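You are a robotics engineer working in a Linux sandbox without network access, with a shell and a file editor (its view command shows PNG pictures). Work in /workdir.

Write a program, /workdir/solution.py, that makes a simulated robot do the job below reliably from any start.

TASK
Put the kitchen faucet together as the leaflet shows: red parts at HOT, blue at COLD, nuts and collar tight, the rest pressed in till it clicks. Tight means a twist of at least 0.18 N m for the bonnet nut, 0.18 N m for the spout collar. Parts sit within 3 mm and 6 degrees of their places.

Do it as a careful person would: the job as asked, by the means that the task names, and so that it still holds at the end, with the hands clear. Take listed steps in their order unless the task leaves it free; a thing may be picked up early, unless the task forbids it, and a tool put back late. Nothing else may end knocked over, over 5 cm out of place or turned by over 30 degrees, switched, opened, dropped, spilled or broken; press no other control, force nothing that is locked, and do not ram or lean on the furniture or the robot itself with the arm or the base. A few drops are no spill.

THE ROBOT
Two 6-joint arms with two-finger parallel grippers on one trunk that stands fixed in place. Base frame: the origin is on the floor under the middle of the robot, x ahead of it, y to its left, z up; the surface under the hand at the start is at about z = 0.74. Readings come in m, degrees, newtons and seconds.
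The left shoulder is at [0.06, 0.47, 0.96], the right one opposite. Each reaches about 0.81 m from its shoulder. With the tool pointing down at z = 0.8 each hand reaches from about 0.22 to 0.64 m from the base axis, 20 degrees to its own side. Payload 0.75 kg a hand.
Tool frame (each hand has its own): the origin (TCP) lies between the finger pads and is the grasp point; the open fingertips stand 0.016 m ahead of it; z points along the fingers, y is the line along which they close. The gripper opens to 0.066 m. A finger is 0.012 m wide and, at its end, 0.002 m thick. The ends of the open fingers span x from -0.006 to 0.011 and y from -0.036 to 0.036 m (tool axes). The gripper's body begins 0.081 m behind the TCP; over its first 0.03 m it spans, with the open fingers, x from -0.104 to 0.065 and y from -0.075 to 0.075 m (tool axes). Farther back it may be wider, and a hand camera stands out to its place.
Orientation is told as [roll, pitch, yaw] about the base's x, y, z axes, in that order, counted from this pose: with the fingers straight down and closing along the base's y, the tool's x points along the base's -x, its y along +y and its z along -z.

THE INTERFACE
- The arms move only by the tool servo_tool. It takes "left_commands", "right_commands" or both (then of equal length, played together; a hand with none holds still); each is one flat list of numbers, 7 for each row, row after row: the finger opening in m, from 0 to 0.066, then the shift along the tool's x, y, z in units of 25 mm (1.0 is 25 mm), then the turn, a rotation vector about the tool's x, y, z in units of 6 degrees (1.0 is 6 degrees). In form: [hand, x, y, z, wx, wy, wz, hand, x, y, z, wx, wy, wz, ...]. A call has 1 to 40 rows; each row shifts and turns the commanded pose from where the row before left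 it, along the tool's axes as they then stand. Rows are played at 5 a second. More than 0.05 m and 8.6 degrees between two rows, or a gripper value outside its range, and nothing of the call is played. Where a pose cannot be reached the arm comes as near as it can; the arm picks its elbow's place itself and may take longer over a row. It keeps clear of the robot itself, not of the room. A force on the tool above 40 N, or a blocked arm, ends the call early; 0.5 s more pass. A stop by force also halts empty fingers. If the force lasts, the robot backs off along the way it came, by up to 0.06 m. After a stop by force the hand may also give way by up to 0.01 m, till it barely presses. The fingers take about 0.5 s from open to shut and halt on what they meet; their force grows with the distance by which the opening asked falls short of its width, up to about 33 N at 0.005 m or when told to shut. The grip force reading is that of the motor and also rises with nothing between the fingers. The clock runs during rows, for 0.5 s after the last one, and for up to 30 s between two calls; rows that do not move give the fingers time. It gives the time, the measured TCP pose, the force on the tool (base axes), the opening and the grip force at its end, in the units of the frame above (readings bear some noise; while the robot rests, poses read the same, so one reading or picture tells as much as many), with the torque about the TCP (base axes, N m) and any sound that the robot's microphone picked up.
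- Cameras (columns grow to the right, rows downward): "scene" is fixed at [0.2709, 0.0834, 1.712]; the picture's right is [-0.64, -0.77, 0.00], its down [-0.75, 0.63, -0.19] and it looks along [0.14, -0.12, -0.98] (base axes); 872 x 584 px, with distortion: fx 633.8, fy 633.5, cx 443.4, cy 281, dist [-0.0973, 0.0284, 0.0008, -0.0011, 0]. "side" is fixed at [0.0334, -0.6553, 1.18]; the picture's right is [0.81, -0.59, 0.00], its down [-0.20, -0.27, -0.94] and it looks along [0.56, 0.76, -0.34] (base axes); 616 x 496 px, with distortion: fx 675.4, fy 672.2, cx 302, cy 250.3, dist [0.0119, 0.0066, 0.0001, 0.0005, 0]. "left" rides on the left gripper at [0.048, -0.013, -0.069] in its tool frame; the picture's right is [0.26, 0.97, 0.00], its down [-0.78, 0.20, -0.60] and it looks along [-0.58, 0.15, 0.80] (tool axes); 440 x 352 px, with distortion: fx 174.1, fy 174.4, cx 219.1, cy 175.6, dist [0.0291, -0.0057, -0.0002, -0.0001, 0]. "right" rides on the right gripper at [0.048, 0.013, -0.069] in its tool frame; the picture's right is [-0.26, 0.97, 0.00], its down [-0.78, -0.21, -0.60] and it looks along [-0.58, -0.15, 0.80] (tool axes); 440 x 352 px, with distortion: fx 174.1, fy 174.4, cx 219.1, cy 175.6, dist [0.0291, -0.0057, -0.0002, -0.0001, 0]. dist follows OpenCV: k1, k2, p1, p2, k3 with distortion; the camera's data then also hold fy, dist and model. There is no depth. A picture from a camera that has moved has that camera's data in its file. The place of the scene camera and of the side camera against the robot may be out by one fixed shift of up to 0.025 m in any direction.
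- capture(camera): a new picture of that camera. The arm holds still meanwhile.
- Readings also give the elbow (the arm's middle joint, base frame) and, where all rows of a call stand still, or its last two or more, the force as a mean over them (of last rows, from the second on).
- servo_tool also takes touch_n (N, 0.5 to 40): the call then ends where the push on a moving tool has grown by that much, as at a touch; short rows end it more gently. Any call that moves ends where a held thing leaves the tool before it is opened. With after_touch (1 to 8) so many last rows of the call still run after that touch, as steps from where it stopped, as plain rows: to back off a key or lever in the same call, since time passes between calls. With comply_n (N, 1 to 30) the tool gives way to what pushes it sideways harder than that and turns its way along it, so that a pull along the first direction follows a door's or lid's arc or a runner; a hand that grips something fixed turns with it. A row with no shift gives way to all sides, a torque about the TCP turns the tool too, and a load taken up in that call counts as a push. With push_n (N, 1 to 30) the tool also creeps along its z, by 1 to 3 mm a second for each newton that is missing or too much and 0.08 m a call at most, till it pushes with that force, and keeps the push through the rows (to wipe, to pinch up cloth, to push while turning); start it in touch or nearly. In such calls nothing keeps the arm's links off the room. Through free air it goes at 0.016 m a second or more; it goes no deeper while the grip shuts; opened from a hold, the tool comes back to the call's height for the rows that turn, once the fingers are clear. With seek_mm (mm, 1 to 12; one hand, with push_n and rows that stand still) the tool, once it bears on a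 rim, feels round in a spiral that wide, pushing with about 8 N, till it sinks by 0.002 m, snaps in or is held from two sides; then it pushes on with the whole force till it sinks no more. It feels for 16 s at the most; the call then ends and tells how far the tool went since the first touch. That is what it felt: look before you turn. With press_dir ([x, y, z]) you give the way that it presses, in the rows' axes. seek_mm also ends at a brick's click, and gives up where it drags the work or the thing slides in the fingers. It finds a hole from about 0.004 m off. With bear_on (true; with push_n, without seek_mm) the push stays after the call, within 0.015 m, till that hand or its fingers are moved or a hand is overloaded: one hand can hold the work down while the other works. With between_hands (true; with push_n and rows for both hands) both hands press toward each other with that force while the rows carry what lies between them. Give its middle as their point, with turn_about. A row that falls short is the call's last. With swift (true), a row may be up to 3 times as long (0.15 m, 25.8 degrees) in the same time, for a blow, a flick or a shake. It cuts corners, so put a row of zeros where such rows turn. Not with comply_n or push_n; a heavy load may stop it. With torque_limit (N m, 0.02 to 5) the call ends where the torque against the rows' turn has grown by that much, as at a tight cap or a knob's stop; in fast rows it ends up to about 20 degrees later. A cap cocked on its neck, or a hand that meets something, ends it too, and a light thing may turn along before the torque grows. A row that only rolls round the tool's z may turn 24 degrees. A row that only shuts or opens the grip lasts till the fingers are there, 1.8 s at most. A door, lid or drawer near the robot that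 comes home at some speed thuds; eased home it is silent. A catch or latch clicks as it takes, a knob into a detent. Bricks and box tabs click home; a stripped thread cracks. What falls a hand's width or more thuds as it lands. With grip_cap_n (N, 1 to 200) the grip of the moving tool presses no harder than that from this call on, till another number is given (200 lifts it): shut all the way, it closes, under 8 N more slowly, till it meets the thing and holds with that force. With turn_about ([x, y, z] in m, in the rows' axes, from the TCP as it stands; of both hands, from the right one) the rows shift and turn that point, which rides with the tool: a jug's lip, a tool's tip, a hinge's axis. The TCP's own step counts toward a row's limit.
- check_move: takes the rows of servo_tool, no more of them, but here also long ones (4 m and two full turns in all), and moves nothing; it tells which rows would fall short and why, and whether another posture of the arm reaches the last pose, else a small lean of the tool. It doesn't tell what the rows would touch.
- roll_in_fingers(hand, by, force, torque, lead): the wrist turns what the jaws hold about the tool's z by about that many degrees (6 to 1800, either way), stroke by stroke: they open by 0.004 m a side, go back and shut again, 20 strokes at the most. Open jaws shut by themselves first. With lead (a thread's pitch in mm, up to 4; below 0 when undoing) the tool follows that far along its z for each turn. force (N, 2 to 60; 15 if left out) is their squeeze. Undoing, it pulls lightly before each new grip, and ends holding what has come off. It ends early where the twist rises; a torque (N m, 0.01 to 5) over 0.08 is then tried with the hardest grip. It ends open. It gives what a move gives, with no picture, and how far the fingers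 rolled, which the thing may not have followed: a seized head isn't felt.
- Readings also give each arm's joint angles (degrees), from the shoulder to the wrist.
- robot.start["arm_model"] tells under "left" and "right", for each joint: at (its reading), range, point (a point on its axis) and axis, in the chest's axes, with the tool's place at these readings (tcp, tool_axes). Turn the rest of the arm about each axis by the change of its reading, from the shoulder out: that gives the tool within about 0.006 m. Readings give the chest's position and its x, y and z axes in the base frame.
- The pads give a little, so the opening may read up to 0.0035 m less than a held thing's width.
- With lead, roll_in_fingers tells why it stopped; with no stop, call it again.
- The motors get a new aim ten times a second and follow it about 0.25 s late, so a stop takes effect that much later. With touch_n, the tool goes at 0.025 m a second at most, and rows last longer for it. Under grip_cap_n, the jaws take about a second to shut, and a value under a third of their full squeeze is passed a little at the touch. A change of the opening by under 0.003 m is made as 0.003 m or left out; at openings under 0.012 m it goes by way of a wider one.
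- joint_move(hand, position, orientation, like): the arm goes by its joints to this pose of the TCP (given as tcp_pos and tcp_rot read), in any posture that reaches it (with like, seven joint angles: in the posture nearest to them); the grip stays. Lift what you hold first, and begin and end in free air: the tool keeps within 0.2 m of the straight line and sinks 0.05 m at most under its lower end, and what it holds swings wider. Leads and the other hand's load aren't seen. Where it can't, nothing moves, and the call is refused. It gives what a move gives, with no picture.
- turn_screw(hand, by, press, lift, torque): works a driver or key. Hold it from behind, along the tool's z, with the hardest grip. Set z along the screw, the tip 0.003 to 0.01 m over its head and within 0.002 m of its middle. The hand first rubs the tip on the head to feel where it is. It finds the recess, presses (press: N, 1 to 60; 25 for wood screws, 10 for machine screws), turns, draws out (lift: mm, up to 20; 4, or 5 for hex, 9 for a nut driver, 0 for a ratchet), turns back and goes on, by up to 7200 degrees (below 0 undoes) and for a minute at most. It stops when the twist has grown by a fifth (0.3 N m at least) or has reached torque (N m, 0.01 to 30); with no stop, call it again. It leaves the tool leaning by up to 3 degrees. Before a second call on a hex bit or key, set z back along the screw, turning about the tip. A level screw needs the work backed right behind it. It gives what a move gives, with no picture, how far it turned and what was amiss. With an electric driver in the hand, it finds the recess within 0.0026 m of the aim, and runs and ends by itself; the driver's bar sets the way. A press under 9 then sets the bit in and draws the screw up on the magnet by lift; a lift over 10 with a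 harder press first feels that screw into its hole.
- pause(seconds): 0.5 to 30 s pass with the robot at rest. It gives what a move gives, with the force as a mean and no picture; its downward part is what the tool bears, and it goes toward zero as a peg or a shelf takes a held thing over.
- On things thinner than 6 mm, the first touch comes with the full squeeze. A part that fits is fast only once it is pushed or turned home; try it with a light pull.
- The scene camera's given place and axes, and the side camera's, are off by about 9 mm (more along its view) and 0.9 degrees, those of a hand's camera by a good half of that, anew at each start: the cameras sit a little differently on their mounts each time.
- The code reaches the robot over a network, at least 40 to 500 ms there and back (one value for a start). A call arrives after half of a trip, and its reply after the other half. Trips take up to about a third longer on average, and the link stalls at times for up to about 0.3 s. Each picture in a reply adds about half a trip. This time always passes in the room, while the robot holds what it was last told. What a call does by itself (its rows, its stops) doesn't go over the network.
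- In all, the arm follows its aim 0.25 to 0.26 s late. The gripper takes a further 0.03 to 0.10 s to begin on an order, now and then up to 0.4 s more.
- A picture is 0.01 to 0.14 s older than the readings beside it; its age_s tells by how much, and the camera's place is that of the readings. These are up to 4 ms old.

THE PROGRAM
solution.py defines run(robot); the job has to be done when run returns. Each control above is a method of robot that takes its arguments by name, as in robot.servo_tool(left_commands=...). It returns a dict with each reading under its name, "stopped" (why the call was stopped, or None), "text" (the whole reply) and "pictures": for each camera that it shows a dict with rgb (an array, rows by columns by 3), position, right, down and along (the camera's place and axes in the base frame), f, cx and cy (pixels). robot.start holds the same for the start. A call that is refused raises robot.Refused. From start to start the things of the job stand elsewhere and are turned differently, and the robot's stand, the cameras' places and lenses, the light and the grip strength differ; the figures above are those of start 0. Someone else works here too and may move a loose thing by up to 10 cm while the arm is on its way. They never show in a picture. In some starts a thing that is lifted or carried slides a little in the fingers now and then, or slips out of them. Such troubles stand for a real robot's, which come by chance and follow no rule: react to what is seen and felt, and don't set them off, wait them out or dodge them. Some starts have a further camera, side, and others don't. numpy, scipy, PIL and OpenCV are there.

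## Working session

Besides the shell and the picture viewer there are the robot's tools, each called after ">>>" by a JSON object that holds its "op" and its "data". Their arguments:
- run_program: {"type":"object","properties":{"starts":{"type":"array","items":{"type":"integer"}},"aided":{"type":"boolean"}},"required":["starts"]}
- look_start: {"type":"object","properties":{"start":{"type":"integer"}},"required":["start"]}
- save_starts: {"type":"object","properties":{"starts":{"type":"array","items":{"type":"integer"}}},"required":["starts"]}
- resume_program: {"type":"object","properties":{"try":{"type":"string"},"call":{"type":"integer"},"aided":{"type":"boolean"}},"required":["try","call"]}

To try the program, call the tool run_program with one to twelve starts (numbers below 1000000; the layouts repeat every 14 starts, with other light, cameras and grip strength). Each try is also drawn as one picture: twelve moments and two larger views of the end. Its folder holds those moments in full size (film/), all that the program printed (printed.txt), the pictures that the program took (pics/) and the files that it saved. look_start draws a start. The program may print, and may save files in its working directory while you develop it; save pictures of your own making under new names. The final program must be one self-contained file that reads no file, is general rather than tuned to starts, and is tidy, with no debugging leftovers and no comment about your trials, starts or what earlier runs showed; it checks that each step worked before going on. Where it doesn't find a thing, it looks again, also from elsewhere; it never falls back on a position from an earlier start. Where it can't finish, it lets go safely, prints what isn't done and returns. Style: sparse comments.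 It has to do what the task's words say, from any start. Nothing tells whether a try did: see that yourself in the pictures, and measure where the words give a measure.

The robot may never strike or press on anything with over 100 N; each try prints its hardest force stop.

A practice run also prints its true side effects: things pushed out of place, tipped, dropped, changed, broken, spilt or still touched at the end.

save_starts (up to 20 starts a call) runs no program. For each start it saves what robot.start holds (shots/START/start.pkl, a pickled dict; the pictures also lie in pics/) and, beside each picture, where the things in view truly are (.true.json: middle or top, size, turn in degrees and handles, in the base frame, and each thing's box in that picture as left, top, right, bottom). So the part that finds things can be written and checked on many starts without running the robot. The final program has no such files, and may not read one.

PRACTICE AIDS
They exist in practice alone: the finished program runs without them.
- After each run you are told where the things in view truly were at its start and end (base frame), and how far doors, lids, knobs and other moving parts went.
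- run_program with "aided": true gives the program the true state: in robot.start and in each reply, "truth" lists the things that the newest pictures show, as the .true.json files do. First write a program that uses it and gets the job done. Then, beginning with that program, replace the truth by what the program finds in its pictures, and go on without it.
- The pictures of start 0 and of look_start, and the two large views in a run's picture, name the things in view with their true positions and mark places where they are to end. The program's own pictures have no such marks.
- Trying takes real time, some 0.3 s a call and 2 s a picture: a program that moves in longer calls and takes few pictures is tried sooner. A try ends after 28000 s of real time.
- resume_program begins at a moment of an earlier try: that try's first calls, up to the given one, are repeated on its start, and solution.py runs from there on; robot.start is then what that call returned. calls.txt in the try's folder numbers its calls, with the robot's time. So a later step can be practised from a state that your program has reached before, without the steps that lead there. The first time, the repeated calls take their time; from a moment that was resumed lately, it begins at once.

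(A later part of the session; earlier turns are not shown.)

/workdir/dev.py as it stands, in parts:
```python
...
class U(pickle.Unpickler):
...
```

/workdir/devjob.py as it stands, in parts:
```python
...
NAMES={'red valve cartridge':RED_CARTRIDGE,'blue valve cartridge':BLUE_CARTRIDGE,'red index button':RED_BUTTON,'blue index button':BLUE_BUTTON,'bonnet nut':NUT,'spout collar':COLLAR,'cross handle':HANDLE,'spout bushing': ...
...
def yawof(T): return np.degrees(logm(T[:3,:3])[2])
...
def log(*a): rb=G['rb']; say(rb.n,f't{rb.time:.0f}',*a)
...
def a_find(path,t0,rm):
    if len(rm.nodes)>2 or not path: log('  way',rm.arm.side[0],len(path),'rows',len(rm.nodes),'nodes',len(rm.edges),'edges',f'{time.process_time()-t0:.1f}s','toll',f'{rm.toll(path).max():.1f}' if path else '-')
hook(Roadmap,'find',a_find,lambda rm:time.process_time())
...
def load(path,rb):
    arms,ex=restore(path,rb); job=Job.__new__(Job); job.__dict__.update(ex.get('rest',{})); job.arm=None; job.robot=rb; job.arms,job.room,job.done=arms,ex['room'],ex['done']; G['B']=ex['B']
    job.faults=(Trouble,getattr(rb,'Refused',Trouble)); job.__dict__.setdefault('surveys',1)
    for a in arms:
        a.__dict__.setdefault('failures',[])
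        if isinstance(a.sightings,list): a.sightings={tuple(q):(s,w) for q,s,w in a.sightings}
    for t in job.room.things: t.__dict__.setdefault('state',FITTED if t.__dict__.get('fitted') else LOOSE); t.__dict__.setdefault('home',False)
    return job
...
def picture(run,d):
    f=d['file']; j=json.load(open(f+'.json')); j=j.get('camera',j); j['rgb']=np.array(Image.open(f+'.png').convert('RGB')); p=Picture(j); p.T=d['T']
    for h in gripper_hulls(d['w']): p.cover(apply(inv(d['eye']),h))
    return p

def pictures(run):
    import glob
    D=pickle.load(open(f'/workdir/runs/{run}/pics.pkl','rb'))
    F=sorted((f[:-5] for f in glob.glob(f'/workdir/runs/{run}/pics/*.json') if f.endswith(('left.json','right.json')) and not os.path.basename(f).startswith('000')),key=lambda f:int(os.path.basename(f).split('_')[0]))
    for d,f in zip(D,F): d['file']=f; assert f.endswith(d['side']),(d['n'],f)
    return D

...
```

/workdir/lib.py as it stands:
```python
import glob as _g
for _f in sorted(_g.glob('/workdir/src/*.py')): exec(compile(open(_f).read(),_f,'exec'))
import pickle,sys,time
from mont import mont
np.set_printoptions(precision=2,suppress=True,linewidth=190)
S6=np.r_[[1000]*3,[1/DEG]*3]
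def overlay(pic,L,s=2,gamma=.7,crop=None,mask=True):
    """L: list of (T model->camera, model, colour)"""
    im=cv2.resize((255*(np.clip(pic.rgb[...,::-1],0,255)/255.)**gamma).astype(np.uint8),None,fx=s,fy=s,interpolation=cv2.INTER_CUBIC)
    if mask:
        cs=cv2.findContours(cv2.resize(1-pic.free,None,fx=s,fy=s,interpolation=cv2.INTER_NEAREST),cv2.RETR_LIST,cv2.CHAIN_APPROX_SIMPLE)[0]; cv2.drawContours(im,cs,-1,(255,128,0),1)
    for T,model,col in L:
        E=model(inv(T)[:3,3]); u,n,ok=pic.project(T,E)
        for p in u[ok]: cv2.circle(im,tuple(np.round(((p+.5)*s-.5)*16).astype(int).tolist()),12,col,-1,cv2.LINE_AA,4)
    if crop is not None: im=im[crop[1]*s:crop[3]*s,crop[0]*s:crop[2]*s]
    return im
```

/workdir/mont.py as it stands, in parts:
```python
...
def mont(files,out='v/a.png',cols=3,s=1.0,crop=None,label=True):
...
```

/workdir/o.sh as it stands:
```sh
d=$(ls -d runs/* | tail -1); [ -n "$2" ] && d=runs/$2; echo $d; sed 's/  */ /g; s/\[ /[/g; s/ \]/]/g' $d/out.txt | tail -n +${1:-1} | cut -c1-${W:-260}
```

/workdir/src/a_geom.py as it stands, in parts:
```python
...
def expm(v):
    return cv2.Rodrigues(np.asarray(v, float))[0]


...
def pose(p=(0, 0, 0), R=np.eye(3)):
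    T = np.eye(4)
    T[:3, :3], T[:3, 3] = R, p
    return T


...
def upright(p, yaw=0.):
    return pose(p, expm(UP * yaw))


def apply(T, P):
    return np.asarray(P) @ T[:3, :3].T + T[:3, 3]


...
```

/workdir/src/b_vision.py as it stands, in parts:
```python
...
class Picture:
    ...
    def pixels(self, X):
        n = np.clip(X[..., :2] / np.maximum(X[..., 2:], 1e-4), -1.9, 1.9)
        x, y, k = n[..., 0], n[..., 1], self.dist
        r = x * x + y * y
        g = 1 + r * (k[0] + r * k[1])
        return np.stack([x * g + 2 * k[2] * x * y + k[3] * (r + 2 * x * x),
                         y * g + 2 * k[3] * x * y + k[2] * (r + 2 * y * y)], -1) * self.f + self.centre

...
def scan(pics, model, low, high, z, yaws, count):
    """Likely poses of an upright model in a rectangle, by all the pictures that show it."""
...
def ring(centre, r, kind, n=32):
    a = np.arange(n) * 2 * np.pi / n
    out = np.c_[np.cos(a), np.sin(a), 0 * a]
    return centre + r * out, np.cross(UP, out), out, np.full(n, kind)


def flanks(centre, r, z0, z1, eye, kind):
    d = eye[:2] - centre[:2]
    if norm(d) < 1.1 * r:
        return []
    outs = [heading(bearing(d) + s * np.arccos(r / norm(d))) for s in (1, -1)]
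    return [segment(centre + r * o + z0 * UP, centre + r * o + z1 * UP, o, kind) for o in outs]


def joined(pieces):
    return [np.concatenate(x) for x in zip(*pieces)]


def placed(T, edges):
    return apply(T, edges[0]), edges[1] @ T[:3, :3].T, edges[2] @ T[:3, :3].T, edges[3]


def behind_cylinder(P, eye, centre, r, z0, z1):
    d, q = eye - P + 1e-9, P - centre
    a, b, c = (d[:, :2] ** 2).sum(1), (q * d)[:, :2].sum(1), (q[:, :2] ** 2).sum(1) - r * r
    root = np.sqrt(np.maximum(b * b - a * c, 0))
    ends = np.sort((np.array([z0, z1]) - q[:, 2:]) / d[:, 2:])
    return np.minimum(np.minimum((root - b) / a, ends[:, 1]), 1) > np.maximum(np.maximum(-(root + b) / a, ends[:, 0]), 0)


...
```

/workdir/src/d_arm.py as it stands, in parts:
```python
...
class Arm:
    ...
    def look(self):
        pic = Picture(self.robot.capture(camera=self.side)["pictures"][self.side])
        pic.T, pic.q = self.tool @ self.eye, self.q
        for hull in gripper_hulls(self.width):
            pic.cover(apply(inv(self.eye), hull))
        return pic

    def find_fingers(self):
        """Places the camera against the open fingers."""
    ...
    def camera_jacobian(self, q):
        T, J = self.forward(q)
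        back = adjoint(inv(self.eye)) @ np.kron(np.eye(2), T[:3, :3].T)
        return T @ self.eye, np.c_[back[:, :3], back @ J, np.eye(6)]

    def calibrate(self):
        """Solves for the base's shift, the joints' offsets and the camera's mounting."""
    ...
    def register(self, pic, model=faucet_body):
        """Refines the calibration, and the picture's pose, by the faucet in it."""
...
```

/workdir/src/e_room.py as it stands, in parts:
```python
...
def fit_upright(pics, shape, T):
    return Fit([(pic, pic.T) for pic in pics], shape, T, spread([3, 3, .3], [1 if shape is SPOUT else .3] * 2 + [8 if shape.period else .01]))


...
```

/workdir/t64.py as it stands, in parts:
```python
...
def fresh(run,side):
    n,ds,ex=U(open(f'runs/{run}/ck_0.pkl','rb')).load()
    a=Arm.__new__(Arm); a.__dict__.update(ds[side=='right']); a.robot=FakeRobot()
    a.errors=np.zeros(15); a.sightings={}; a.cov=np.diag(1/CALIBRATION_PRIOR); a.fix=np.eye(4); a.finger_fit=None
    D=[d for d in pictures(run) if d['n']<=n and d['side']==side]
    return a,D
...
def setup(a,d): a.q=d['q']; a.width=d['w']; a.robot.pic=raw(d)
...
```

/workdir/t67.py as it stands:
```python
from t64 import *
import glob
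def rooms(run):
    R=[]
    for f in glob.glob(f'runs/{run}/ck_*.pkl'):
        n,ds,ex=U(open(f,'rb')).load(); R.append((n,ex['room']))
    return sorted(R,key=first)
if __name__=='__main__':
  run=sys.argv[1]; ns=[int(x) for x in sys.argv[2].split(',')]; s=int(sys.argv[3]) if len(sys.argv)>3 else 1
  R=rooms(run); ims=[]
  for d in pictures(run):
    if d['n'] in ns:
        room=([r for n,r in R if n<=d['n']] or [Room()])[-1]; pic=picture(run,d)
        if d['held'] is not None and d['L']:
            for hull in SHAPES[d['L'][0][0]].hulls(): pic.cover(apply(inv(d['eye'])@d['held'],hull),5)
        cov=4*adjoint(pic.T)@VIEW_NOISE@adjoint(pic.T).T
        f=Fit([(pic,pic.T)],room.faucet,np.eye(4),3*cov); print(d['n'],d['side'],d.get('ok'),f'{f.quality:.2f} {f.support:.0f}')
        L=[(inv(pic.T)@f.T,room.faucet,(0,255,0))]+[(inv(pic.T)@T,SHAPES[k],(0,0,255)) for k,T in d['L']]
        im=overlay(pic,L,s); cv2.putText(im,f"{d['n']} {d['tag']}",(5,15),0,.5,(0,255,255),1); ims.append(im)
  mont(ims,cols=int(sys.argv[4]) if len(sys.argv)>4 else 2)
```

```bash
cd /workdir; cat tev.py; python tev.py 035 2>&1 | cut -c1-220 | head -70
```

```text
"""lists jumps in the true places that happen while no hand is near, and stops/sounds"""
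import pickle,sys,numpy as np,glob
def events(run):
    L=pickle.load(open(f'{run}/log.pkl','rb')); last={}; tcp={}; w={}
    for n,name,k,r in L:
        for s in('left','right'):
            if s+'_tcp_pos' in r: tcp[s]=np.array(r[s+'_tcp_pos']); w[s]=r[s+'_width']
        if r.get('stopped') or (r.get('heard') and r['heard']!='snap'): print(' ',n,r.get('time'),'stopped:',str(r.get('stopped'))[:150],'heard:',r.get('heard'))
        cur={}
        for t in r.get('truth') or []: cur.setdefault(t['name'],[]).append(t)
        for nm,ts in cur.items():
            old=last.get(nm,[])
            if len(ts)>=len(old):
                for t in ts:
                    if len(old)==len(ts) and len(tcp)==2:
                        o=min(old,key=lambda o:np.linalg.norm(np.subtract(o['centre'],t['centre'])))
                        d=np.subtract(t['centre'],o['centre']); near=min(np.linalg.norm(p-t['centre']) for p in tcp.values())
                        if np.linalg.norm(d)>.006 and near>(.1 if 'goose' in nm else .04): print(' ',n,r.get('time'),nm,o['centre'],'->',t['centre'],'tilt',t['tilt'],'yaw',o['yaw'],t['yaw'],f'near {near:.2f}')
                last[nm]=ts
for run in sorted(glob.glob('/workdir/runs/'+sys.argv[1]+'*')):
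    try: print(run.split('/')[-1]); events(run)
    except Exception as e: print('  ',repr(e)[:80])
035_start75
  744 1335.7 stopped: stopped in row 3 (left hand): it sank and bears again, or is held from two sides; the commanded pose is now the measured one heard: None
  756 1353.8 stopped: stopped in row 2 (left hand): the force on the tool passed its limit at 40 N (the readings are from after the stop); the commanded pose is now the mea heard: None
  788 1392.2 stopped: stopped in row 3 (left hand): the force on the tool passed its limit at 40 N (the readings are from after the stop); the commanded pose is now the mea heard: snap
035_start76
035_start77
  63 167.6 stopped: stopped in row 3 (right hand): it sank and bears again, or is held from two sides; the commanded pose is now the measured one heard: None
  75 192.2 wall plate [0.803, 0.438, 0.951] -> [0.651, 0.623, 0.951] tilt 0 yaw -90.0 -94.0 near 0.43
  86 210.5 wall plate [0.803, 0.438, 0.951] -> [0.803, 0.438, 0.957] tilt 0 yaw -90.0 -89.0 near 0.44
  741 1435.6 stopped: stopped in row 3 (right hand): it sank and bears again, or is held from two sides; the commanded pose is now the measured one heard: None
035_start78
  126 238.7 stopped: stopped in row 3 (left hand): the held thing left the tool; the commanded pose is now the measured one heard: None
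  790 1307.0 stopped: stopped in row 3 (left hand): it sank and bears again, or is held from two sides; the commanded pose is now the measured one heard: None
  818 1344.3 stopped: stopped in row 3 (left hand): it sank and bears again, or is held from two sides; the commanded pose is now the measured one heard: None
  842 1380.2 stopped: stopped in row 5 (right hand): the held thing left the tool; the commanded pose is now the measured one heard: None
  842 1380.2 cross handle [0.307, -0.06, 0.756] -> [0.31, -0.047, 0.756] tilt 0 yaw -69.0 -69.0 near 0.04
  981 1610.8 stopped: stopped in row 3 (right hand): it sank and bears again, or is held from two sides; the commanded pose is now the measured one heard: snap
035_start79
035_start80
  54 131.0 gooseneck spout [0.546, -0.217, 0.852] -> [0.54, -0.217, 0.852] tilt 1 yaw -88.0 -89.0 near 0.11
  54 131.0 spout board [0.528, -0.235, 0.762] -> [0.522, -0.236, 0.762] tilt 0 yaw -88.0 -89.0 near 0.10
  69 157.5 stopped: stopped in row 3 (right hand): it sank and bears again, or is held from two sides; the commanded pose is now the measured one heard: None
  854 1480.0 stopped: stopped in row 5 (right hand): the held thing left the tool; the commanded pose is now the measured one heard: None
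  854 1480.0 cross handle [0.316, -0.231, 0.756] -> [0.322, -0.226, 0.756] tilt 0 yaw -106.0 -106.0 near 0.04
035_start81
  850 1363.5 stopped: stopped in row 3 (right hand): it sank and bears again, or is held from two sides; the commanded pose is now the measured one heard: snap
035_start82
  800 1326.1 stopped: stopped in row 3 (left hand): it sank and bears again, or is held from two sides; the commanded pose is now the measured one heard: None
  857 1402.0 stopped: stopped in row 3 (right hand): it sank and bears again, or is held from two sides; the commanded pose is now the measured one heard: None
  892 1454.0 stopped: stopped in row 3 (left hand): it sank and bears again, or is held from two sides; the commanded pose is now the measured one heard: snap
035_start83
  111 228.2 stopped: stopped in row 3 (left hand): the held thing left the tool; the commanded pose is now the measured one heard: None
  165 312.3 wall plate [0.803, 0.438, 0.951] -> [0.651, 0.623, 0.951] tilt 0 yaw -90.0 -94.0 near 0.44
  400 707.3 wall plate [0.803, 0.438, 0.951] -> [0.803, 0.438, 0.957] tilt 0 yaw -90.0 -89.0 near 0.45
  788 1372.1 stopped: stopped in row 3 (right hand): the held thing left the tool; the commanded pose is now the measured one heard: snap
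  820 1431.3 stopped: stopped in row 3 (left hand): it sank and bears again, or is held from two sides; the commanded pose is now the measured one heard: None
  903 1571.7 stopped: stopped in row 3 (left hand): it sank and bears again, or is held from two sides; the commanded pose is now the measured one heard: snap
  910 1589.8 blue index button [0.317, -0.038, 0.748] -> [0.373, 0.002, 0.748] tilt 32 yaw -135.0 -132.0 near 0.09
035_start84
035_start85
  758 1243.8 stopped: stopped in row 3 (right hand): it sank and bears again, or is held from two sides; the commanded pose is now the measured one heard: None
  790 1292.1 stopped: stopped in row 3 (left hand): it sank and bears again, or is held from two sides; the commanded pose is now the measured one heard: snap
035_start86
  102 238.7 stopped: stopped in row 3 (left hand): it sank and bears again, or is held from two sides; the commanded pose is now the measured one heard: None
  206 432.2 stopped: stopped in row 3 (left hand): it sank and bears again, or is held from two sides; the commanded pose is now the measured one heard: None
  844 1655.3 stopped: stopped in row 3 (right hand): it sank and bears again, or is held from two sides; the commanded pose is now the measured one heard: None
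  881 1715.0 cross handle [0.345, 0.055, 0.756] -> [0.301, 0.141, 0.756] tilt 0 yaw -73.0 -77.0 near 0.11
  926 1825.5 stopped: stopped in row 3 (left hand): it sank and bears again, or is held from two sides; the commanded pose is now the measured one heard: None
  996 1967.4 stopped: stopped in row 3 (left hand): it sank and bears again, or is held from two sides; the commanded pose is now the measured one heard: snap
```

```bash
cd /workdir; cat t54.py; W=200 sh o.sh 1 035_start78 | awk '$1>=830 && $1<=885' | grep -v "way " | cut -d' ' -f1,3- | cut -c1-200; python - <<'E'
import pickle
for r,a,b in(('78',838,845),('80',850,857)):
    for n,name,k,x in pickle.load(open(f'/workdir/runs/035_start{r}/log.pkl','rb')):
        if a<=n<=b: print(n,name,k,x.get('time'),x.get('right_tcp_pos'),x.get('right_width'),x.get('stopped'),x.get('heard'),x.get('stopped in row'))
E
```

```text
import pickle,sys,numpy as np
run=sys.argv[1]; a0,a1=int(sys.argv[2]),int(sys.argv[3]); keys=sys.argv[4].split(',')
for n,name,k,r in pickle.load(open(f'runs/{run}/log.pkl','rb')):
    if a0<=n<=a1: print(n,name[:5],r.get('time'),r.get('heard') or '',[(t['name'],t['centre'],t['yaw'],t['tilt']) for t in r.get('truth') or [] if any(x in t['name'] for x in keys)])
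832 CHECK cross handle reg[-0.1 0.1 -0.3] rise 1.1 q 0.62 yaw -88.2 | true-est [0.3 0.4 0.3] yaw 269 tilt 0
832 STEP 8 cross handle cpu 128
832 pick right cross handle [-202.3 -61.6 740.2] az 70 lean 20 strain 0.3
835 locate reg[-0.2 0.1 0.3] q 0.57 s 78 alt [2.2 1.9] d [0.1 1.2 -3.7] | true-est [0.2 -0.7 -0.2] yaw 25 tilt 0
837 locate reg[-0.1 0.0 0.1] q 0.52 s 69 alt [] d [0.3 -0.3 -0.6] | true-est [-0.2 -0.5 -0.1] yaw 25 tilt 0
839 locate reg- q 0.45 s 60 alt [] d [-0.3 0.0 1.3] | true-est [0.0 -0.4 -0.2] yaw 25 tilt 0
841 grip r F[-2.9 -3.9 3.2] Mz 0.00 w 27.5 32.0 
842 STOP stopped in row 5 (right hand): the held thing left the tool; the commanded pose is now the measured one 
843 TROUBLE cross handle: stopped in row 5 (right hand): the held thing left the tool; the commanded pose is now the measured one
869 stock 11 pics: cartridge board [-28.4 281.3 740.3], spout board [-87.6 -261.3 740.0], cross handle [-199.1 -47.8 740.4], red button [4.0 281.8 752.9], blue button [-219.8 126.3 740.1]
869 TRUTH red valve cartridge [0.3 101.0 838.0] t0, blue valve cartridge [0.5 -102.0 838.0] t0, spout bushing [0.4 -0.0 829.0] t0, bonnet nut [0.3 102.0 834.0] t0, bonnet nut [0.5 -102.0 834.0] 
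869 pick right cross handle [-199.1 -47.8 740.4] az -25 lean 20 strain 1.6
871 locate reg[-0.0 0.1 0.1] q 0.50 s 67 alt [] d [0.4 1.4 -0.7] | true-est [-0.4 -0.9 -0.3] yaw 21 tilt 0
873 locate reg[-0.2 0.0 -0.1] q 0.50 s 65 alt [] d [0.1 -0.1 0.5] | true-est [-0.5 -0.8 -0.3] yaw 21 tilt 0
879 locate reg[0.1 -0.1 0.0] q 0.54 s 69 alt [] d [0.4 -0.4 -0.2] | true-est [-1.0 -0.5 -0.2] yaw 21 tilt 0
882 grip r F[-2.6 -4.6 2.8] Mz 0.04 w 27.5 32.6 
885 inspect reg[-0.2 0.0 -0.1] q 0.48 s 47 d [-0.3 0.1 -0.4 0.2 -0.1 0.3] w 27.2 foot[-199.3 -46.5 -56.7] tilt[-0.0 0.6] yaw 18.5 | true-est [0.7 -0.7 -1.3] yaw 20 tilt 1
838 servo_tool {} 1374.4 [0.3076, -0.066, 0.7741] 0.0422 None None None
839 capture {'camera': 'right'} None None None None None None
840 servo_tool {'grip_cap_n': 7} 1376.8 [0.3076, -0.0649, 0.7743] 0.0275 None None None
841 servo_tool {'grip_cap_n': 200} 1378.0 [0.3075, -0.0648, 0.7743] 0.0275 None None None
842 servo_tool {} 1380.2 [0.3071, -0.0654, 0.7938] 0.0 stopped in row 5 (right hand): the held thing left the tool; the commanded pose is now the measured one None None
843 joint_move {'hand': 'right', 'position': [0.30912385602123194, -0.06036720201433654, 0.8054388150923266], 'orientation': [-0.028362331376983154, -18.98543643370546, 65.87088950027368], 'like': [57.582928149644545, 28.104696262806396, 0.0, 104.33613470911165, 5.485965440525969, 28.91685020087163, -12.691772985857932]} 1381.0 [0.3071, -0.0648, 0.7942] 0.0 None None None
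844 servo_tool {} 1383.3 [0.3066, -0.0653, 0.7939] 0.0122 None None None
845 servo_tool {} 1385.5 [0.3006, -0.0775, 0.8265] 0.0122 None None None
850 servo_tool {} 1474.4 [0.3158, -0.2256, 0.7765] 0.0422 None None None
851 capture {'camera': 'right'} None None None None None None
852 servo_tool {'grip_cap_n': 7} 1476.9 [0.3157, -0.2263, 0.7771] 0.0264 None None None
853 servo_tool {'grip_cap_n': 200} 1478.1 [0.3158, -0.2264, 0.7772] 0.0256 None None None
854 servo_tool {} 1480.0 [0.3163, -0.2266, 0.7976] 0.0 stopped in row 5 (right hand): the held thing left the tool; the commanded pose is now the measured one None None
855 joint_move {'hand': 'right', 'position': [0.32056714231953576, -0.22065530977620945, 0.805822318666762], 'orientation': [-0.15621617248466307, -12.452914409467445, 30.862440795620735], 'like': [45.52061929767386, 14.393421899085173, 0.0, 127.11249137402784, -7.280948361069599, 26.70734795406981, 20.792843403367375]} 1480.8 [0.316, -0.227, 0.7975] 0.0 None None None
856 servo_tool {} 1482.2 [0.3157, -0.2259, 0.7976] 0.012 None None None
857 servo_tool {} 1484.4 [0.3109, -0.2279, 0.833] 0.012 None None None
```

```bash
cd /workdir; W=170 sh o.sh 1 035_start78 | awk '$1>=108 && $1<=150' | grep -v "way " | cut -d' ' -f1,3- ; python - <<'E'
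import pickle
for r,a,b in(('78',124,130),):
    for n,name,k,x in pickle.load(open(f'/workdir/runs/035_start{r}/log.pkl','rb')):
        if a<=n<=b: print(n,name[:6],k.get('grip_cap_n'),x.get('time'),x.get('left_tcp_pos'),x.get('left_width'),x.get('left_gripper_force'),x.get('left_force'))
E
W=400 sh o.sh 1 035_start83 | awk '$1>=30 && $1<=150' | grep -v "way \|push\|bushing" | cut -d' ' -f1,3- | cut -c1-330 | head -34
```

```text
108 push 4 l F[1.4 -1.3 7.9] Mz 0.07 w 14.7 foot[-0.4 0.6 -24.8] tilt[0.0 -0.1] 
109 push 8 l F[-0.9 -0.3 10.1] Mz 0.04 w 14.7 foot[-0.5 0.5 -24.9] tilt[0.1 0.0] 
110 push 12 l F[4.4 -4.3 15.2] Mz -0.10 w 14.7 foot[0.0 0.0 -25.2] tilt[-0.0 0.0] 
111 push 16 l F[8.1 -6.5 17.0] Mz -0.05 w 14.7 foot[0.1 0.1 -25.3] tilt[-0.1 -0.0] 
112 push 0 l F[-8.7 7.3 1.3] Mz 0.03 w 14.7 foot[-0.3 0.1 -25.1] tilt[0.0 0.0] 
115 CHECK red cartridge reg[-0.1 0.2 0.1] rise 0.3 q 0.63 yaw -14.8 | true-est [0.3 0.4 0.0] yaw -13 tilt 0
115 STEP 2 blue cartridge cpu 59
115 pick left blue cartridge [-39.6 281.3 744.1] az -45 lean 28 strain 1.5
117 locate reg[0.1 0.3 -0.0] q 0.79 s 106 alt [1.4 1.0] d [-1.2 -0.2 -0.0] | true-est [-1.1 -0.1 -0.1] yaw 1 tilt 0
120 locate reg- q 0.73 s 99 alt [] d [-0.3 0.1 -0.0] | true-est [-0.8 -0.2 -0.1] yaw 1 tilt 0
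125 locate reg- q 0.55 s 74 alt [] d [-0.1 -0.0 -0.0] | true-est [-0.7 -0.2 -0.1] yaw 1 tilt 0
126 STOP stopped in row 3 (left hand): the held thing left the tool; the commanded pose is now the measured one 
127 TROUBLE blue cartridge: stopped in row 3 (left hand): the held thing left the tool; the commanded pose is now the measured one
129 pick left blue cartridge [-41.1 281.2 744.1] az 0 lean 28 strain 1.8
131 locate reg- q 0.81 s 107 alt [1.5 1.8] d [1.7 -0.0 0.0] | true-est [-0.4 -0.2 -0.1] yaw 1 tilt 0
134 locate reg- q 0.76 s 102 alt [] d [-0.4 0.1 -0.0] | true-est [0.0 -0.3 -0.2] yaw 1 tilt 0
140 locate reg- q 0.73 s 98 alt [] d [-0.2 -0.0 -0.0] | true-est [0.2 -0.3 -0.4] yaw 1 tilt 0
142 grip l F[4.3 -2.4 0.1] Mz 0.08 w 14.7 29.7 
145 inspect reg- q 0.69 s 68 d [-0.3 -0.1 -0.8 -0.2 0.1 0.1] w 14.7 foot[-42.8 181.7 -51.6] tilt[0.4 -0.6] | true-est [0.9 -0.4 -0.4] yaw 1 tilt 0
145 set_down [-126.7 -110.5 740.0]
147 inspect reg[0.1 -0.2 -0.0] q 0.68 s 66 d [0.1 0.2 -0.1 0.3 -0.1 -0.2] w 14.7 foot[-127.8 -5.2 -69.1] tilt[0.3 -0.3] | true-est [1.2 -0.3 -0.9] yaw -59 tilt 1
124 servo_ None 235.6 [0.4675, 0.2814, 0.7905] 0.0378 0.1 [2.9, -1.6, -4.4]
125 captur None None None None None None
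126 servo_ 7 238.7 [0.4682, 0.2822, 0.7916] 0.0154 4.1 [1.7, -1.2, 0.7]
127 joint_ None 240.1 [0.4684, 0.2832, 0.7917] 0.015 6.7 [0.0, 0.8, 0.6]
128 servo_ None 241.5 [0.4684, 0.2833, 0.7917] 0.0272 0.1 [0.5, 1.5, -1.5]
129 servo_ None 243.7 [0.4573, 0.2955, 0.823] 0.0272 0.1 [6.9, -2.6, -4.5]
130 servo_ None 253.0 [0.4416, 0.2797, 0.8366] 0.0381 0.0 [0.7, 0.7, -4.7]
39 B [-509.5 -1.0 0.0] 0.1
41 locate reg- q 0.50 s 51 alt [0.9 1.2] d [0.7 -0.8 0.0] | true-est [-0.6 0.5 -0.2] yaw 11 tilt 0
44 locate reg- q 0.48 s 48 alt [] d [0.0 -0.3 -0.0] | true-est [-0.7 0.7 -0.2] yaw 11 tilt 0
46 locate reg- q 0.47 s 48 alt [] d [0.5 -0.2 0.0] | true-est [-1.2 0.9 -0.2] yaw 11 tilt 0
49 grip r F[-4.6 -2.9 3.4] Mz 0.02 w 25.4 32.0 
52 inspect reg- q 0.45 s 34 d [0.1 -0.0 -0.2 0.0 0.1 -0.0] w 25.4 foot[-55.9 -176.9 -32.9] tilt[0.2 0.2] | true-est [-0.2 0.0 -0.1] yaw 11 tilt 0
54 inspect reg[0.2 0.1 -0.2] q 0.58 s 44 d [0.1 0.0 -0.1 0.0 -0.1 -0.0] w 25.4 foot[0.7 -4.9 13.6] tilt[-0.1 0.3] | true-est [-0.2 -0.5 0.4] yaw 56 tilt 0
58 inspect reg[-0.1 -0.2 0.0] q 0.64 s 49 d [-0.2 0.0 0.2 -0.0 0.1 0.0] w 25.4 foot[0.3 0.1 2.2] tilt[0.2 0.3] | true-est [0.3 -0.5 0.8] yaw 57 tilt 1
68 STEP 1 red cartridge cpu 59
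68 pick left red cartridge [-159.0 278.0 740.0] az -30 lean 10 strain 0.1
71 locate reg[-0.0 -0.1 0.4] q 0.31 s 41 alt [1.3 1.2] d [-0.8 3.8 0.0] | true-est [1.0 -1.3 4.0] yaw -1 tilt 0
73 locate reg[0.1 -0.0 0.3] q 0.31 s 41 alt [] d [0.0 0.4 -0.0] | true-est [0.9 -1.7 4.0] yaw -1 tilt 0
78 locate reg[0.0 0.1 0.2] q 0.35 s 45 alt [] d [-0.5 -0.2 0.0] | true-est [1.4 -1.5 4.0] yaw -1 tilt 0
80 grip l F[2.7 -1.3 -0.1] Mz -0.03 w 22.9 32.1 
82 pick left red cartridge [-160.3 281.9 740.0] az -30 lean 10 strain 0.1
84 locate reg[-0.1 0.0 0.0] q 0.62 s 82 alt [1.1 0.9] d [4.0 -0.8 -0.0] | true-est [-2.6 0.3 4.0] yaw -14 tilt 0
86 locate reg- q 0.56 s 73 alt [] d [-0.1 -0.1 -0.0] | true-est [-2.5 0.5 3.9] yaw -14 tilt 0
88 locate reg[0.2 -0.0 0.1] q 0.48 s 61 alt [] d [0.0 0.2 0.0] | true-est [-2.5 0.3 3.9] yaw -14 tilt 0
90 grip l F[-3.2 1.6 1.3] Mz 0.06 w 23.2 30.3 
92 pick left red cartridge [-156.3 281.1 740.1] az -30 lean 10 strain 0.1
94 locate reg[-0.1 0.0 -0.0] q 0.62 s 81 alt [1.4 1.2] d [0.2 -1.0 0.0] | true-est [-2.8 0.3 3.9] yaw -14 tilt 0
96 locate reg[0.1 0.1 0.0] q 0.49 s 64 alt [] d [0.2 0.2 -0.0] | true-est [-2.9 0.1 3.8] yaw -14 tilt 0
100 locate reg[0.1 0.0 0.0] q 0.43 s 56 alt [] d [-0.3 0.6 0.0] | true-est [-2.6 -0.5 3.8] yaw -14 tilt 0
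102 grip l F[-3.8 1.9 1.2] Mz -0.08 w 23.2 31.4 
104 pick left red cartridge [-156.3 280.9 740.2] az -30 lean 10 strain 0.1
106 locate reg[-0.1 -0.0 -0.0] q 0.59 s 78 alt [1.1 1.4] d [0.5 -0.4 0.0] | true-est [-2.1 -0.1 3.7] yaw -14 tilt 0
108 locate reg- q 0.58 s 76 alt [] d [-0.1 -0.1 0.0] | true-est [-2.0 0.0 3.7] yaw -14 tilt 0
110 locate reg[0.0 -0.0 0.0] q 0.51 s 66 alt [] d [-0.0 0.2 0.0] | true-est [-1.9 -0.2 3.6] yaw -14 tilt 0
111 STOP stopped in row 3 (left hand): the held thing left the tool; the commanded pose is now the measured one 
112 TROUBLE red cartridge: stopped in row 3 (left hand): the held thing left the tool; the commanded pose is now the measured one
114 pick left red cartridge [-155.9 280.7 740.4] az -45 lean 10 strain 0.1
116 locate reg[-0.1 -0.1 0.0] q 0.65 s 85 alt [1.6 1.5] d [-0.3 -0.9 -0.0] | true-est [-1.7 0.6 3.6] yaw -14 tilt 0
118 locate reg[0.0 -0.0 0.0] q 0.55 s 71 alt [] d [-0.2 0.1 -0.0] | true-est [-1.4 0.5 3.6] yaw -14 tilt 0
124 locate reg[0.1 0.2 0.2] q 0.51 s 66 alt [] d [0.5 0.5 -0.0] | true-est [-1.9 -0.0 3.5] yaw -14 tilt 0
```

```bash
cd /workdir; grep -m1 stock runs/035_start83/out.txt; python - <<'E'
from devjob import *
l=pickle.load(open('/workdir/runs/035_start83/log.pkl','rb'))
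seen={(t['name'],tuple(t['centre'][:2])):t for n,_,_,r in l[:39] for t in r.get('truth') or []}
for t in seen.values():
    if t['name'] in NAMES: print(t['name'],np.array(t['centre'])*1000-[509.5,1,0],t['yaw']+90)
n,ds,ex=U(open('runs/035_start83/ck_0.pkl','rb')).load()
for t in ex['room'].things: print(t.shape.name,t.p*1000,np.degrees(t.yaw))
E
```

```text
39 t86 stock 16 pics: cartridge board [-85.8 279.4 740.3], spout board [16.0 -246.1 740.4], spout [83.2 -213.6 742.1], bonnet nut [-116.0 169.7 740.2], bonnet nut [-92.2 21.2 740.0], spout collar [-177.5 35.9 740.1], cross handle [-138.3 -169.4 740.2], cross handle [-113.6 -87.5 740.1], spout bushing [-56.3 -275.2 764.2], red cartridge [-159.0 278.0 740.0], blue cartridge [-103.7 279.7 744.0], red button [-54.0 278.3 753.1], blue button [-8.5 277.4 753.1]
red valve cartridge [-158.5  280.   772. ] -1.0
blue valve cartridge [-103.5  279.   772. ] -1.0
spout bushing [ -56.5 -276.   778. ] 11.0
bonnet nut [-115.5  169.   749. ] -21.0
bonnet nut [-92.5  20.  749. ] 5.0
cross handle [-113.5  -89.   756. ] 5.0
cross handle [-138.5 -170.   756. ] -12.0
red index button [-53.5 278.  760. ] -1.0
blue index button [ -8.5 277.  760. ] -1.0
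spout collar [-177.5   35.   752. ] 9.0
gooseneck spout [  30.5 -225.   852. ] 11.0
cartridge board [-85.5 279.  749. ] -1.0
spout board [  15.5 -247.   762. ] 11.0
cartridge board [-85.8  279.42 740.28] -1.3926237976091393
spout board [  16.01 -246.1   740.37] 10.571961055884422
spout [  83.22 -213.65  742.12] 10.506090793812453
bonnet nut [-116.04  169.7   740.22] 9.829759715128648e-10
bonnet nut [-92.16  21.17 739.99] 1.5700675755609354e-09
spout collar [-177.51   35.87  740.13] -2.303340780167096e-09
cross handle [-138.26 -169.39  740.17] 77.63043879828349
cross handle [-113.58  -87.52  740.13] 93.21822361869947
spout bushing [ -56.29 -275.15  764.17] 8.419579714251553e-10
red cartridge [-158.96  277.99  739.97] 3.650514882301883e-10
blue cartridge [-103.71  279.72  744.01] -3.6218732040137866e-10
red button [-53.97 278.27 753.07] 9.10809179896536e-11
blue button [ -8.46 277.41 753.09] 4.984555928791815e-10
```

```bash
cd /workdir; cat > t72.py <<'E'
from t67 import *
def survey_pics(run):
    n,ds,ex=U(open(f'runs/{run}/ck_0.pkl','rb')).load(); P=[]
    for side in('left','right'):
        a,D=fresh(run,side); setup(a,D[0]); a.find_fingers(); Q=[]
        for d in D[1:]: setup(a,d); Q.append(a.look()); a.register(Q[-1])
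        for p in Q[::-1]: a.register(p)
        a.calibrate()
        for p in Q: p.T=a.camera_jacobian(p.q)[0]
        P+=Q
    return P,ex
if __name__=='__main__':
  for run in sys.argv[1:]:
    P,ex=survey_pics(run); out=[]
    for t in ex['room'].things:
        T=t.T.copy()
        if t.shape in HOLES:
            b=next(b for b in ex['room'].things if b.shape is HOLES[t.shape][0]); T=b.T@pose(np.array(HOLES[t.shape][1])*MM); T[2,3]=TABLE+HOLES[t.shape][1][2]*MM
        near=[p for p in P if norm(p.T[:3,3]-T[:3,3])<.45]
        f=fit_upright(near,t.shape,T); out.append(f'{f.quality*100:.0f}/{f.support:.0f}'+(f'({norm(f.T[:3,3]-T[:3,3])*1000:.0f})' if t.shape in HOLES else ''))
    print(run[-2:],' '.join(f'{o:>10}' for o in out))
  print('  ',' '.join(f'{t.shape.name[-10:]:>10}' for t in ex['room'].things))
E
(python t72.py 035_start{75,76,77,78,79,80} > /tmp/a.txt & python t72.py 035_start{81,82,83,84,85,86} > /tmp/b.txt; wait); cat /tmp/a.txt /tmp/b.txt
```

```text
75     90/677     75/475  51/456(2)     76/511     66/290     75/427     60/623     56/721  81/444(1)  53/483(0)  69/660(0)  48/116(1)  79/189(1)
76     88/591     74/404  44/404(2)     75/531     70/865     67/594     57/731     54/428  73/334(0)  58/587(0)  65/568(0)  50/128(1)  71/142(0)
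77     89/542     75/513  48/422(1)     66/743     66/652     72/355     58/761     57/454  74/464(1)  57/335(1)  65/529(1)  56/145(1)  81/195(1)
78     92/523     68/347  43/365(1)     69/532     66/476     67/605     54/736     52/530  61/263(0)  56/336(0)  69/545(1)  51/118(1)  87/123(1)
79     84/576     71/529  46/510(2)     63/664     52/770     53/475     49/626  65/422(1)  49/427(0)  63/141(1)
80     89/598     74/475  53/488(3)     78/770     65/417     71/689     61/454     58/890  77/543(1)  58/554(0)  63/595(0)  51/128(1)  76/121(1)
   idge board pout board      spout bonnet nut bonnet nut out collar oss handle oss handle ut bushing  cartridge  cartridge red button lue button
81     86/655     71/339  50/384(2)     86/702     74/879     72/612     62/530     60/907  74/313(0)  56/533(1)  71/676(1)  56/158(1)  86/203(1)
82     87/704     79/510  56/511(2)     82/710     69/785     74/574     58/726     56/482  70/480(0)  54/488(0)  65/669(0)  49/130(1)  76/175(0)
83     92/480     71/422  49/493(1)     76/750     74/773     76/549     66/678     62/886  83/457(1)  60/254(1)  68/364(1)  53/116(1)  72/173(1)
84     80/714     75/442  51/462(2)     72/474     71/681     70/353     55/709     54/738  70/495(1)  45/495(0)  53/619(1)  42/117(2)  69/130(1)
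85     83/513     76/435  53/439(1)     71/779     69/830     70/479     60/524     56/651  77/472(1)  55/427(1)  60/495(0)  51/138(1)  73/167(1)
86     89/594     72/555  53/488(2)     72/504     60/321     66/419     61/437     57/835  64/513(0)  55/555(0)  55/470(0)  47/131(1)  62/150(1)
   idge board pout board      spout bonnet nut bonnet nut out collar oss handle oss handle ut bushing  cartridge  cartridge red button lue button
```

```bash
cd /workdir; W=170 sh o.sh 1 035_start83 | awk '$1>=905' | grep -v "way \|TRUTH" | cut -d' ' -f1,3- | cut -c1-170 | head -60
```

```text
runs/035_start83
905 push 0 l F[-4.0 3.5 -2.7] Mz -0.01 w 17.4 foot[-0.7 0.5 42.7] tilt[0.3 -0.3] 
908 CHECK red button reg[-0.1 -0.4 0.0] rise -0.1 q 0.69 yaw -14.6 | true-est [0.4 0.0 -0.3] yaw -16 tilt 0
908 STEP 10 blue button cpu 133
908 pick right blue button [-193.2 -37.1 740.0] az 60 lean 20 strain 0.3
911 TROUBLE blue button: the blue button isn't in its place
933 stock 10 pics: cartridge board [-89.7 278.6 740.1], spout board [11.8 -247.8 740.4], blue button [-138.8 0.6 740.0]
933 pick right blue button [-138.8 0.6 740.0] az 165 lean 25 strain 1.5
935 locate reg- q 0.66 s 26 alt [0.0 0.5] d [-0.4 -0.8 -0.0] | true-est [1.7 0.7 -5.0] yaw -41 tilt 39
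937 locate reg- q 0.62 s 25 alt [] d [0.4 -0.1 -0.0] | true-est [1.4 0.8 -5.0] yaw -41 tilt 39
943 locate reg- q 0.49 s 19 alt [] d [0.3 0.4 -0.0] | true-est [1.0 0.3 -5.0] yaw -41 tilt 39
946 grip r F[-2.2 -4.6 2.5] Mz -0.03 w 19.8 32.5 
948 pick right blue button [-138.5 0.1 740.0] az 165 lean 25 strain 1.5
950 locate reg- q 0.59 s 24 alt [1.0 0.1] d [-0.6 -0.3 -0.0] | true-est [1.6 1.7 -6.0] yaw -39 tilt 40
954 locate reg- q 0.62 s 25 alt [] d [0.0 0.4 -0.0] | true-est [1.6 1.3 -6.0] yaw -39 tilt 40
957 locate reg- q 0.43 s 17 alt [] d [0.3 0.5 0.0] | true-est [1.4 0.8 -6.0] yaw -39 tilt 40
959 grip r F[2.1 5.5 -3.0] Mz 0.01 w 17.7 33.3 
962 inspect-SLID reg[-0.5 0.1 -0.5] q 0.73 s 16 d [2.5 0.0 -3.7 -0.0 0.1 -0.0] w 17.7 foot[-137.4 1.8 -52.4] tilt[0.0 0.4] | true-est [-0.1 -1.3 -9.6] yaw -43 tilt 
962 set_down [-166.7 -95.8 740.0]
964 inspect reg[0.0 -0.3 -0.4] q 0.86 s 18 d [0.0 0.1 -0.1 -0.0 0.1 -0.0] w 17.7 foot[-166.1 5.3 -66.0] tilt[0.1 0.4] | true-est [0.7 -0.3 -10.0] yaw -88 tilt 38
975 set down
975 pick right blue button [-165.5 -94.6 740.0] az 60 lean 20 strain 0.3
977 locate reg[0.3 -0.3 0.3] q 0.33 s 13 alt [0.2 0.2] d [0.4 -0.5 0.0] | true-est [-0.8 0.7 -7.0] yaw -90 tilt 40
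979 TROUBLE blue button: the blue button isn't in its place
1001 stock 10 pics: cartridge board [-89.8 279.0 739.8], spout board [11.2 -247.7 740.3], blue button [-167.2 -92.7 739.9]
1001 pick right blue button [-167.2 -92.7 739.9] az 60 lean 20 strain 0.3
1003 locate reg[0.2 0.5 0.2] q 0.43 s 17 alt [0.1 0.2] d [-0.6 -0.1 0.0] | true-est [1.5 -1.7 -6.9] yaw -90 tilt 40
1005 locate reg[0.1 -0.2 0.2] q 0.43 s 17 alt [] d [0.8 0.5 0.0] | true-est [0.6 -2.2 -6.9] yaw -90 tilt 40
1008 locate reg[-0.1 -0.1 -0.2] q 0.38 s 15 alt [] d [-0.5 -0.3 0.0] | true-est [1.1 -1.9 -6.9] yaw -90 tilt 40
1010 grip r F[-3.9 -3.9 2.6] Mz -0.07 w 19.2 33.1 
1012 pick right blue button [-167.5 -92.7 739.9] az 60 lean 20 strain 0.3
1014 locate reg[0.1 0.1 0.3] q 0.41 s 16 alt [0.1 0.0] d [0.2 0.2 0.0] | true-est [1.9 -2.1 -6.9] yaw -90 tilt 40
1016 locate reg[-0.0 -0.2 -0.2] q 0.38 s 15 alt [] d [0.2 -0.0 0.0] | true-est [1.8 -2.0 -6.9] yaw -90 tilt 40
1021 locate reg[-0.1 0.1 -0.0] q 0.35 s 14 alt [] d [-0.1 -0.1 0.0] | true-est [1.9 -1.9 -6.9] yaw -90 tilt 40
1023 grip r F[-0.6 -0.3 -1.6] Mz 0.02 w 9.0 32.9 
1025 pick right blue button [-167.3 -92.7 739.9] az 60 lean 20 strain 0.3
1027 TROUBLE blue button: the blue button isn't in its place
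1049 stock 10 pics: cartridge board [-89.4 279.1 739.9], spout board [11.1 -248.3 740.4], blue button [-164.4 -92.1 739.9]
1049 GAVE UP dev: enough surveys
FINAL bushing | true-est [0.5 -0.4 0.0] yaw 60 tilt 0
FINAL cartridge | true-est [0.4 0.0 0.0] yaw 0 tilt 0
FINAL cartridge | true-est [0.6 -0.8 0.0] yaw -46 tilt 0
FINAL collar | true-est [0.5 -0.4 0.3] yaw -25 tilt 0
FINAL nut | true-est [0.4 0.0 0.0] yaw -24 tilt 0
FINAL nut | true-est [0.6 -0.8 0.0] yaw 31 tilt 0
FINAL | true-est [2.0 -0.4 0.0] yaw 1 tilt 0
FINAL handle | true-est [0.4 0.0 0.3] yaw 0 tilt 0
FINAL handle | true-est [0.6 -0.8 0.3] yaw -1 tilt 0
FINAL button | true-est [0.4 0.0 -0.3] yaw -16 tilt 0
FINAL button | true-est [-163.4 8.0 -141.3] yaw -29 tilt 90
1053 END done 10 cpu 217
```

```bash
cd /workdir; cat > t73.py <<'E'
from t67 import *
class Toppled:
    def __init__(self, shape, tilt, kinds):
        R = expm([0, tilt * DEG, 0]); self.tilt=tilt
        P = shape.points @ R.T
        self.shape, self.kinds, self.period = shape, kinds, 2 * np.pi * (tilt % 180 > 0)
        self.rest = pose([-(P[:, 0].min() + P[:, 0].max()) / 2, 0, -P[:, 2].min()], R)
    def __call__(self, eye):
        eye, pieces = apply(inv(self.rest), eye), []
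        for (r, z0, z1), kind in zip(self.shape.solids, self.kinds):
            pieces += flanks(np.zeros(3), r, z0, z1, eye, kind)
            for z, end in ((z0, -UP), (z1, UP)):
                P, tangent, out, kinds = ring(z * UP, r, kind, 16 + 2 * int(r / MM))
                pieces.append([e[(out @ eye - r) * ((eye - z * UP) @ end) < 0] for e in (P, tangent, out + end, kinds)])
        edges = joined(pieces)
        beyond = edges[0] + (edges[0] - eye)
        clear = ~np.any([behind_cylinder(beyond, eye, np.zeros(3), r - .3 * MM, z0 + .3 * MM, z1 - .3 * MM) for r, z0, z1 in self.shape.solids], 0)
        return placed(self.rest, [e[clear] for e in edges])
def best(pics,m,p):
    yaws=np.arange(12)*30*DEG if m.period else [0]
    fits=[fit_upright(pics,m,T) for T in scan(pics,m,p[:2]-.03,p[:2]+.03,TABLE,yaws,6)]
    if m.period: fits+=[fit_upright(pics,m,max(fits,key=lambda f:f.score).T@upright([0,0,0],a*DEG)) for a in(-15,15,180)]
    return max(fits,key=lambda f:f.score)
if __name__=='__main__':
  ims=[]
  for a in sys.argv[1:]:
    run,ns=a.split(':'); D=pictures(run)
    for d in D:
        if d['tag']=='locate' and d['L'][0][0].endswith('BUTTON') and d['L'][0][1][2,3]<.745 and d['n']>=int(ns):
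            sh=SHAPES[d['L'][0][0]]; k=RED if sh is RED_BUTTON else BLUE; pic=picture(run,d); p=d['L'][0][1][:3,3]
            M=[sh]+[Toppled(sh,t,[k,k]) for t in(0,40,90,180)]; t0=time.process_time(); F=[best([pic],m,p) for m in M]
            print(run[-2:],d['n'],' '.join(f'{f.quality:.2f}/{f.support:.0f}' for f in F),f'yaw {yawof(F[2].T):.0f}',f'{time.process_time()-t0:.1f}s')
            u=pic.pixels(apply(inv(pic.T),p+.008*UP)).astype(int); i=int(np.argmax([f.quality for f in F[1:]]))+1
            im=overlay(pic,[(inv(pic.T)@F[i].T,M[i],(0,255,0))],4,crop=[u[0]-30,u[1]-30,u[0]+30,u[1]+30]); cv2.putText(im,f"{d['n']} {M[i].tilt}",(5,15),0,.5,(0,255,255),1); ims.append(im)
  mont(ims,cols=7)
E
rm -f v/*.png; python t73.py 035_start83:900 035_start84:0 035_start86:0 035_start75:0
```

```text
83 935 0.69/28 0.63/28 0.63/28 0.44/24 0.71/31 yaw 30 0.4s
83 937 0.62/25 0.60/26 0.55/24 0.39/22 0.65/28 yaw 57 0.3s
83 943 0.49/19 0.59/26 0.54/24 0.40/22 0.50/22 yaw 31 0.3s
83 950 0.59/24 0.61/27 0.62/27 0.49/27 0.65/28 yaw 42 0.3s
83 954 0.62/25 0.62/27 0.62/27 0.42/23 0.64/28 yaw 4 0.4s
83 957 0.44/17 0.51/23 0.51/22 0.38/21 0.47/21 yaw 27 0.3s
83 977 0.43/17 0.14/6 0.52/23 0.45/23 0.46/21 yaw -134 0.3s
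83 1003 0.43/17 0.31/13 0.49/26 0.45/24 0.44/19 yaw 136 0.4s
83 1005 0.43/17 0.30/13 0.59/31 0.47/24 0.43/21 yaw 139 0.4s
83 1008 0.38/15 0.25/11 0.48/21 0.55/28 0.33/17 yaw -123 0.3s
83 1014 0.41/16 0.24/11 0.50/26 0.52/25 0.42/19 yaw 135 0.3s
83 1016 0.38/15 0.19/9 0.59/26 0.52/27 0.43/21 yaw -137 0.3s
83 1021 0.35/14 0.23/10 0.47/25 0.54/28 0.30/15 yaw 106 0.3s
84 801 0.92/37 0.52/23 0.55/24 0.79/35 0.88/39 yaw -90 0.3s
84 803 0.93/37 0.50/22 0.71/31 0.67/33 0.60/30 yaw -120 0.3s
84 807 0.78/31 0.45/20 0.68/23 0.61/31 0.46/23 yaw -111 0.3s
86 1004 0.89/36 0.52/23 0.64/28 0.79/40 0.88/39 yaw -121 0.4s
86 1007 0.83/33 0.48/21 0.70/31 0.70/36 0.87/42 yaw -90 0.3s
86 1009 0.85/34 0.37/16 0.65/28 0.61/31 0.72/37 yaw -93 0.3s
75 862 0.90/36 0.64/28 0.66/29 0.69/35 0.88/39 yaw -121 0.4s
75 864 0.92/37 0.57/25 0.58/26 0.65/33 0.88/39 yaw -151 0.3s
75 870 0.69/27 0.51/22 0.72/32 0.68/34 0.61/31 yaw -121 0.3s
```

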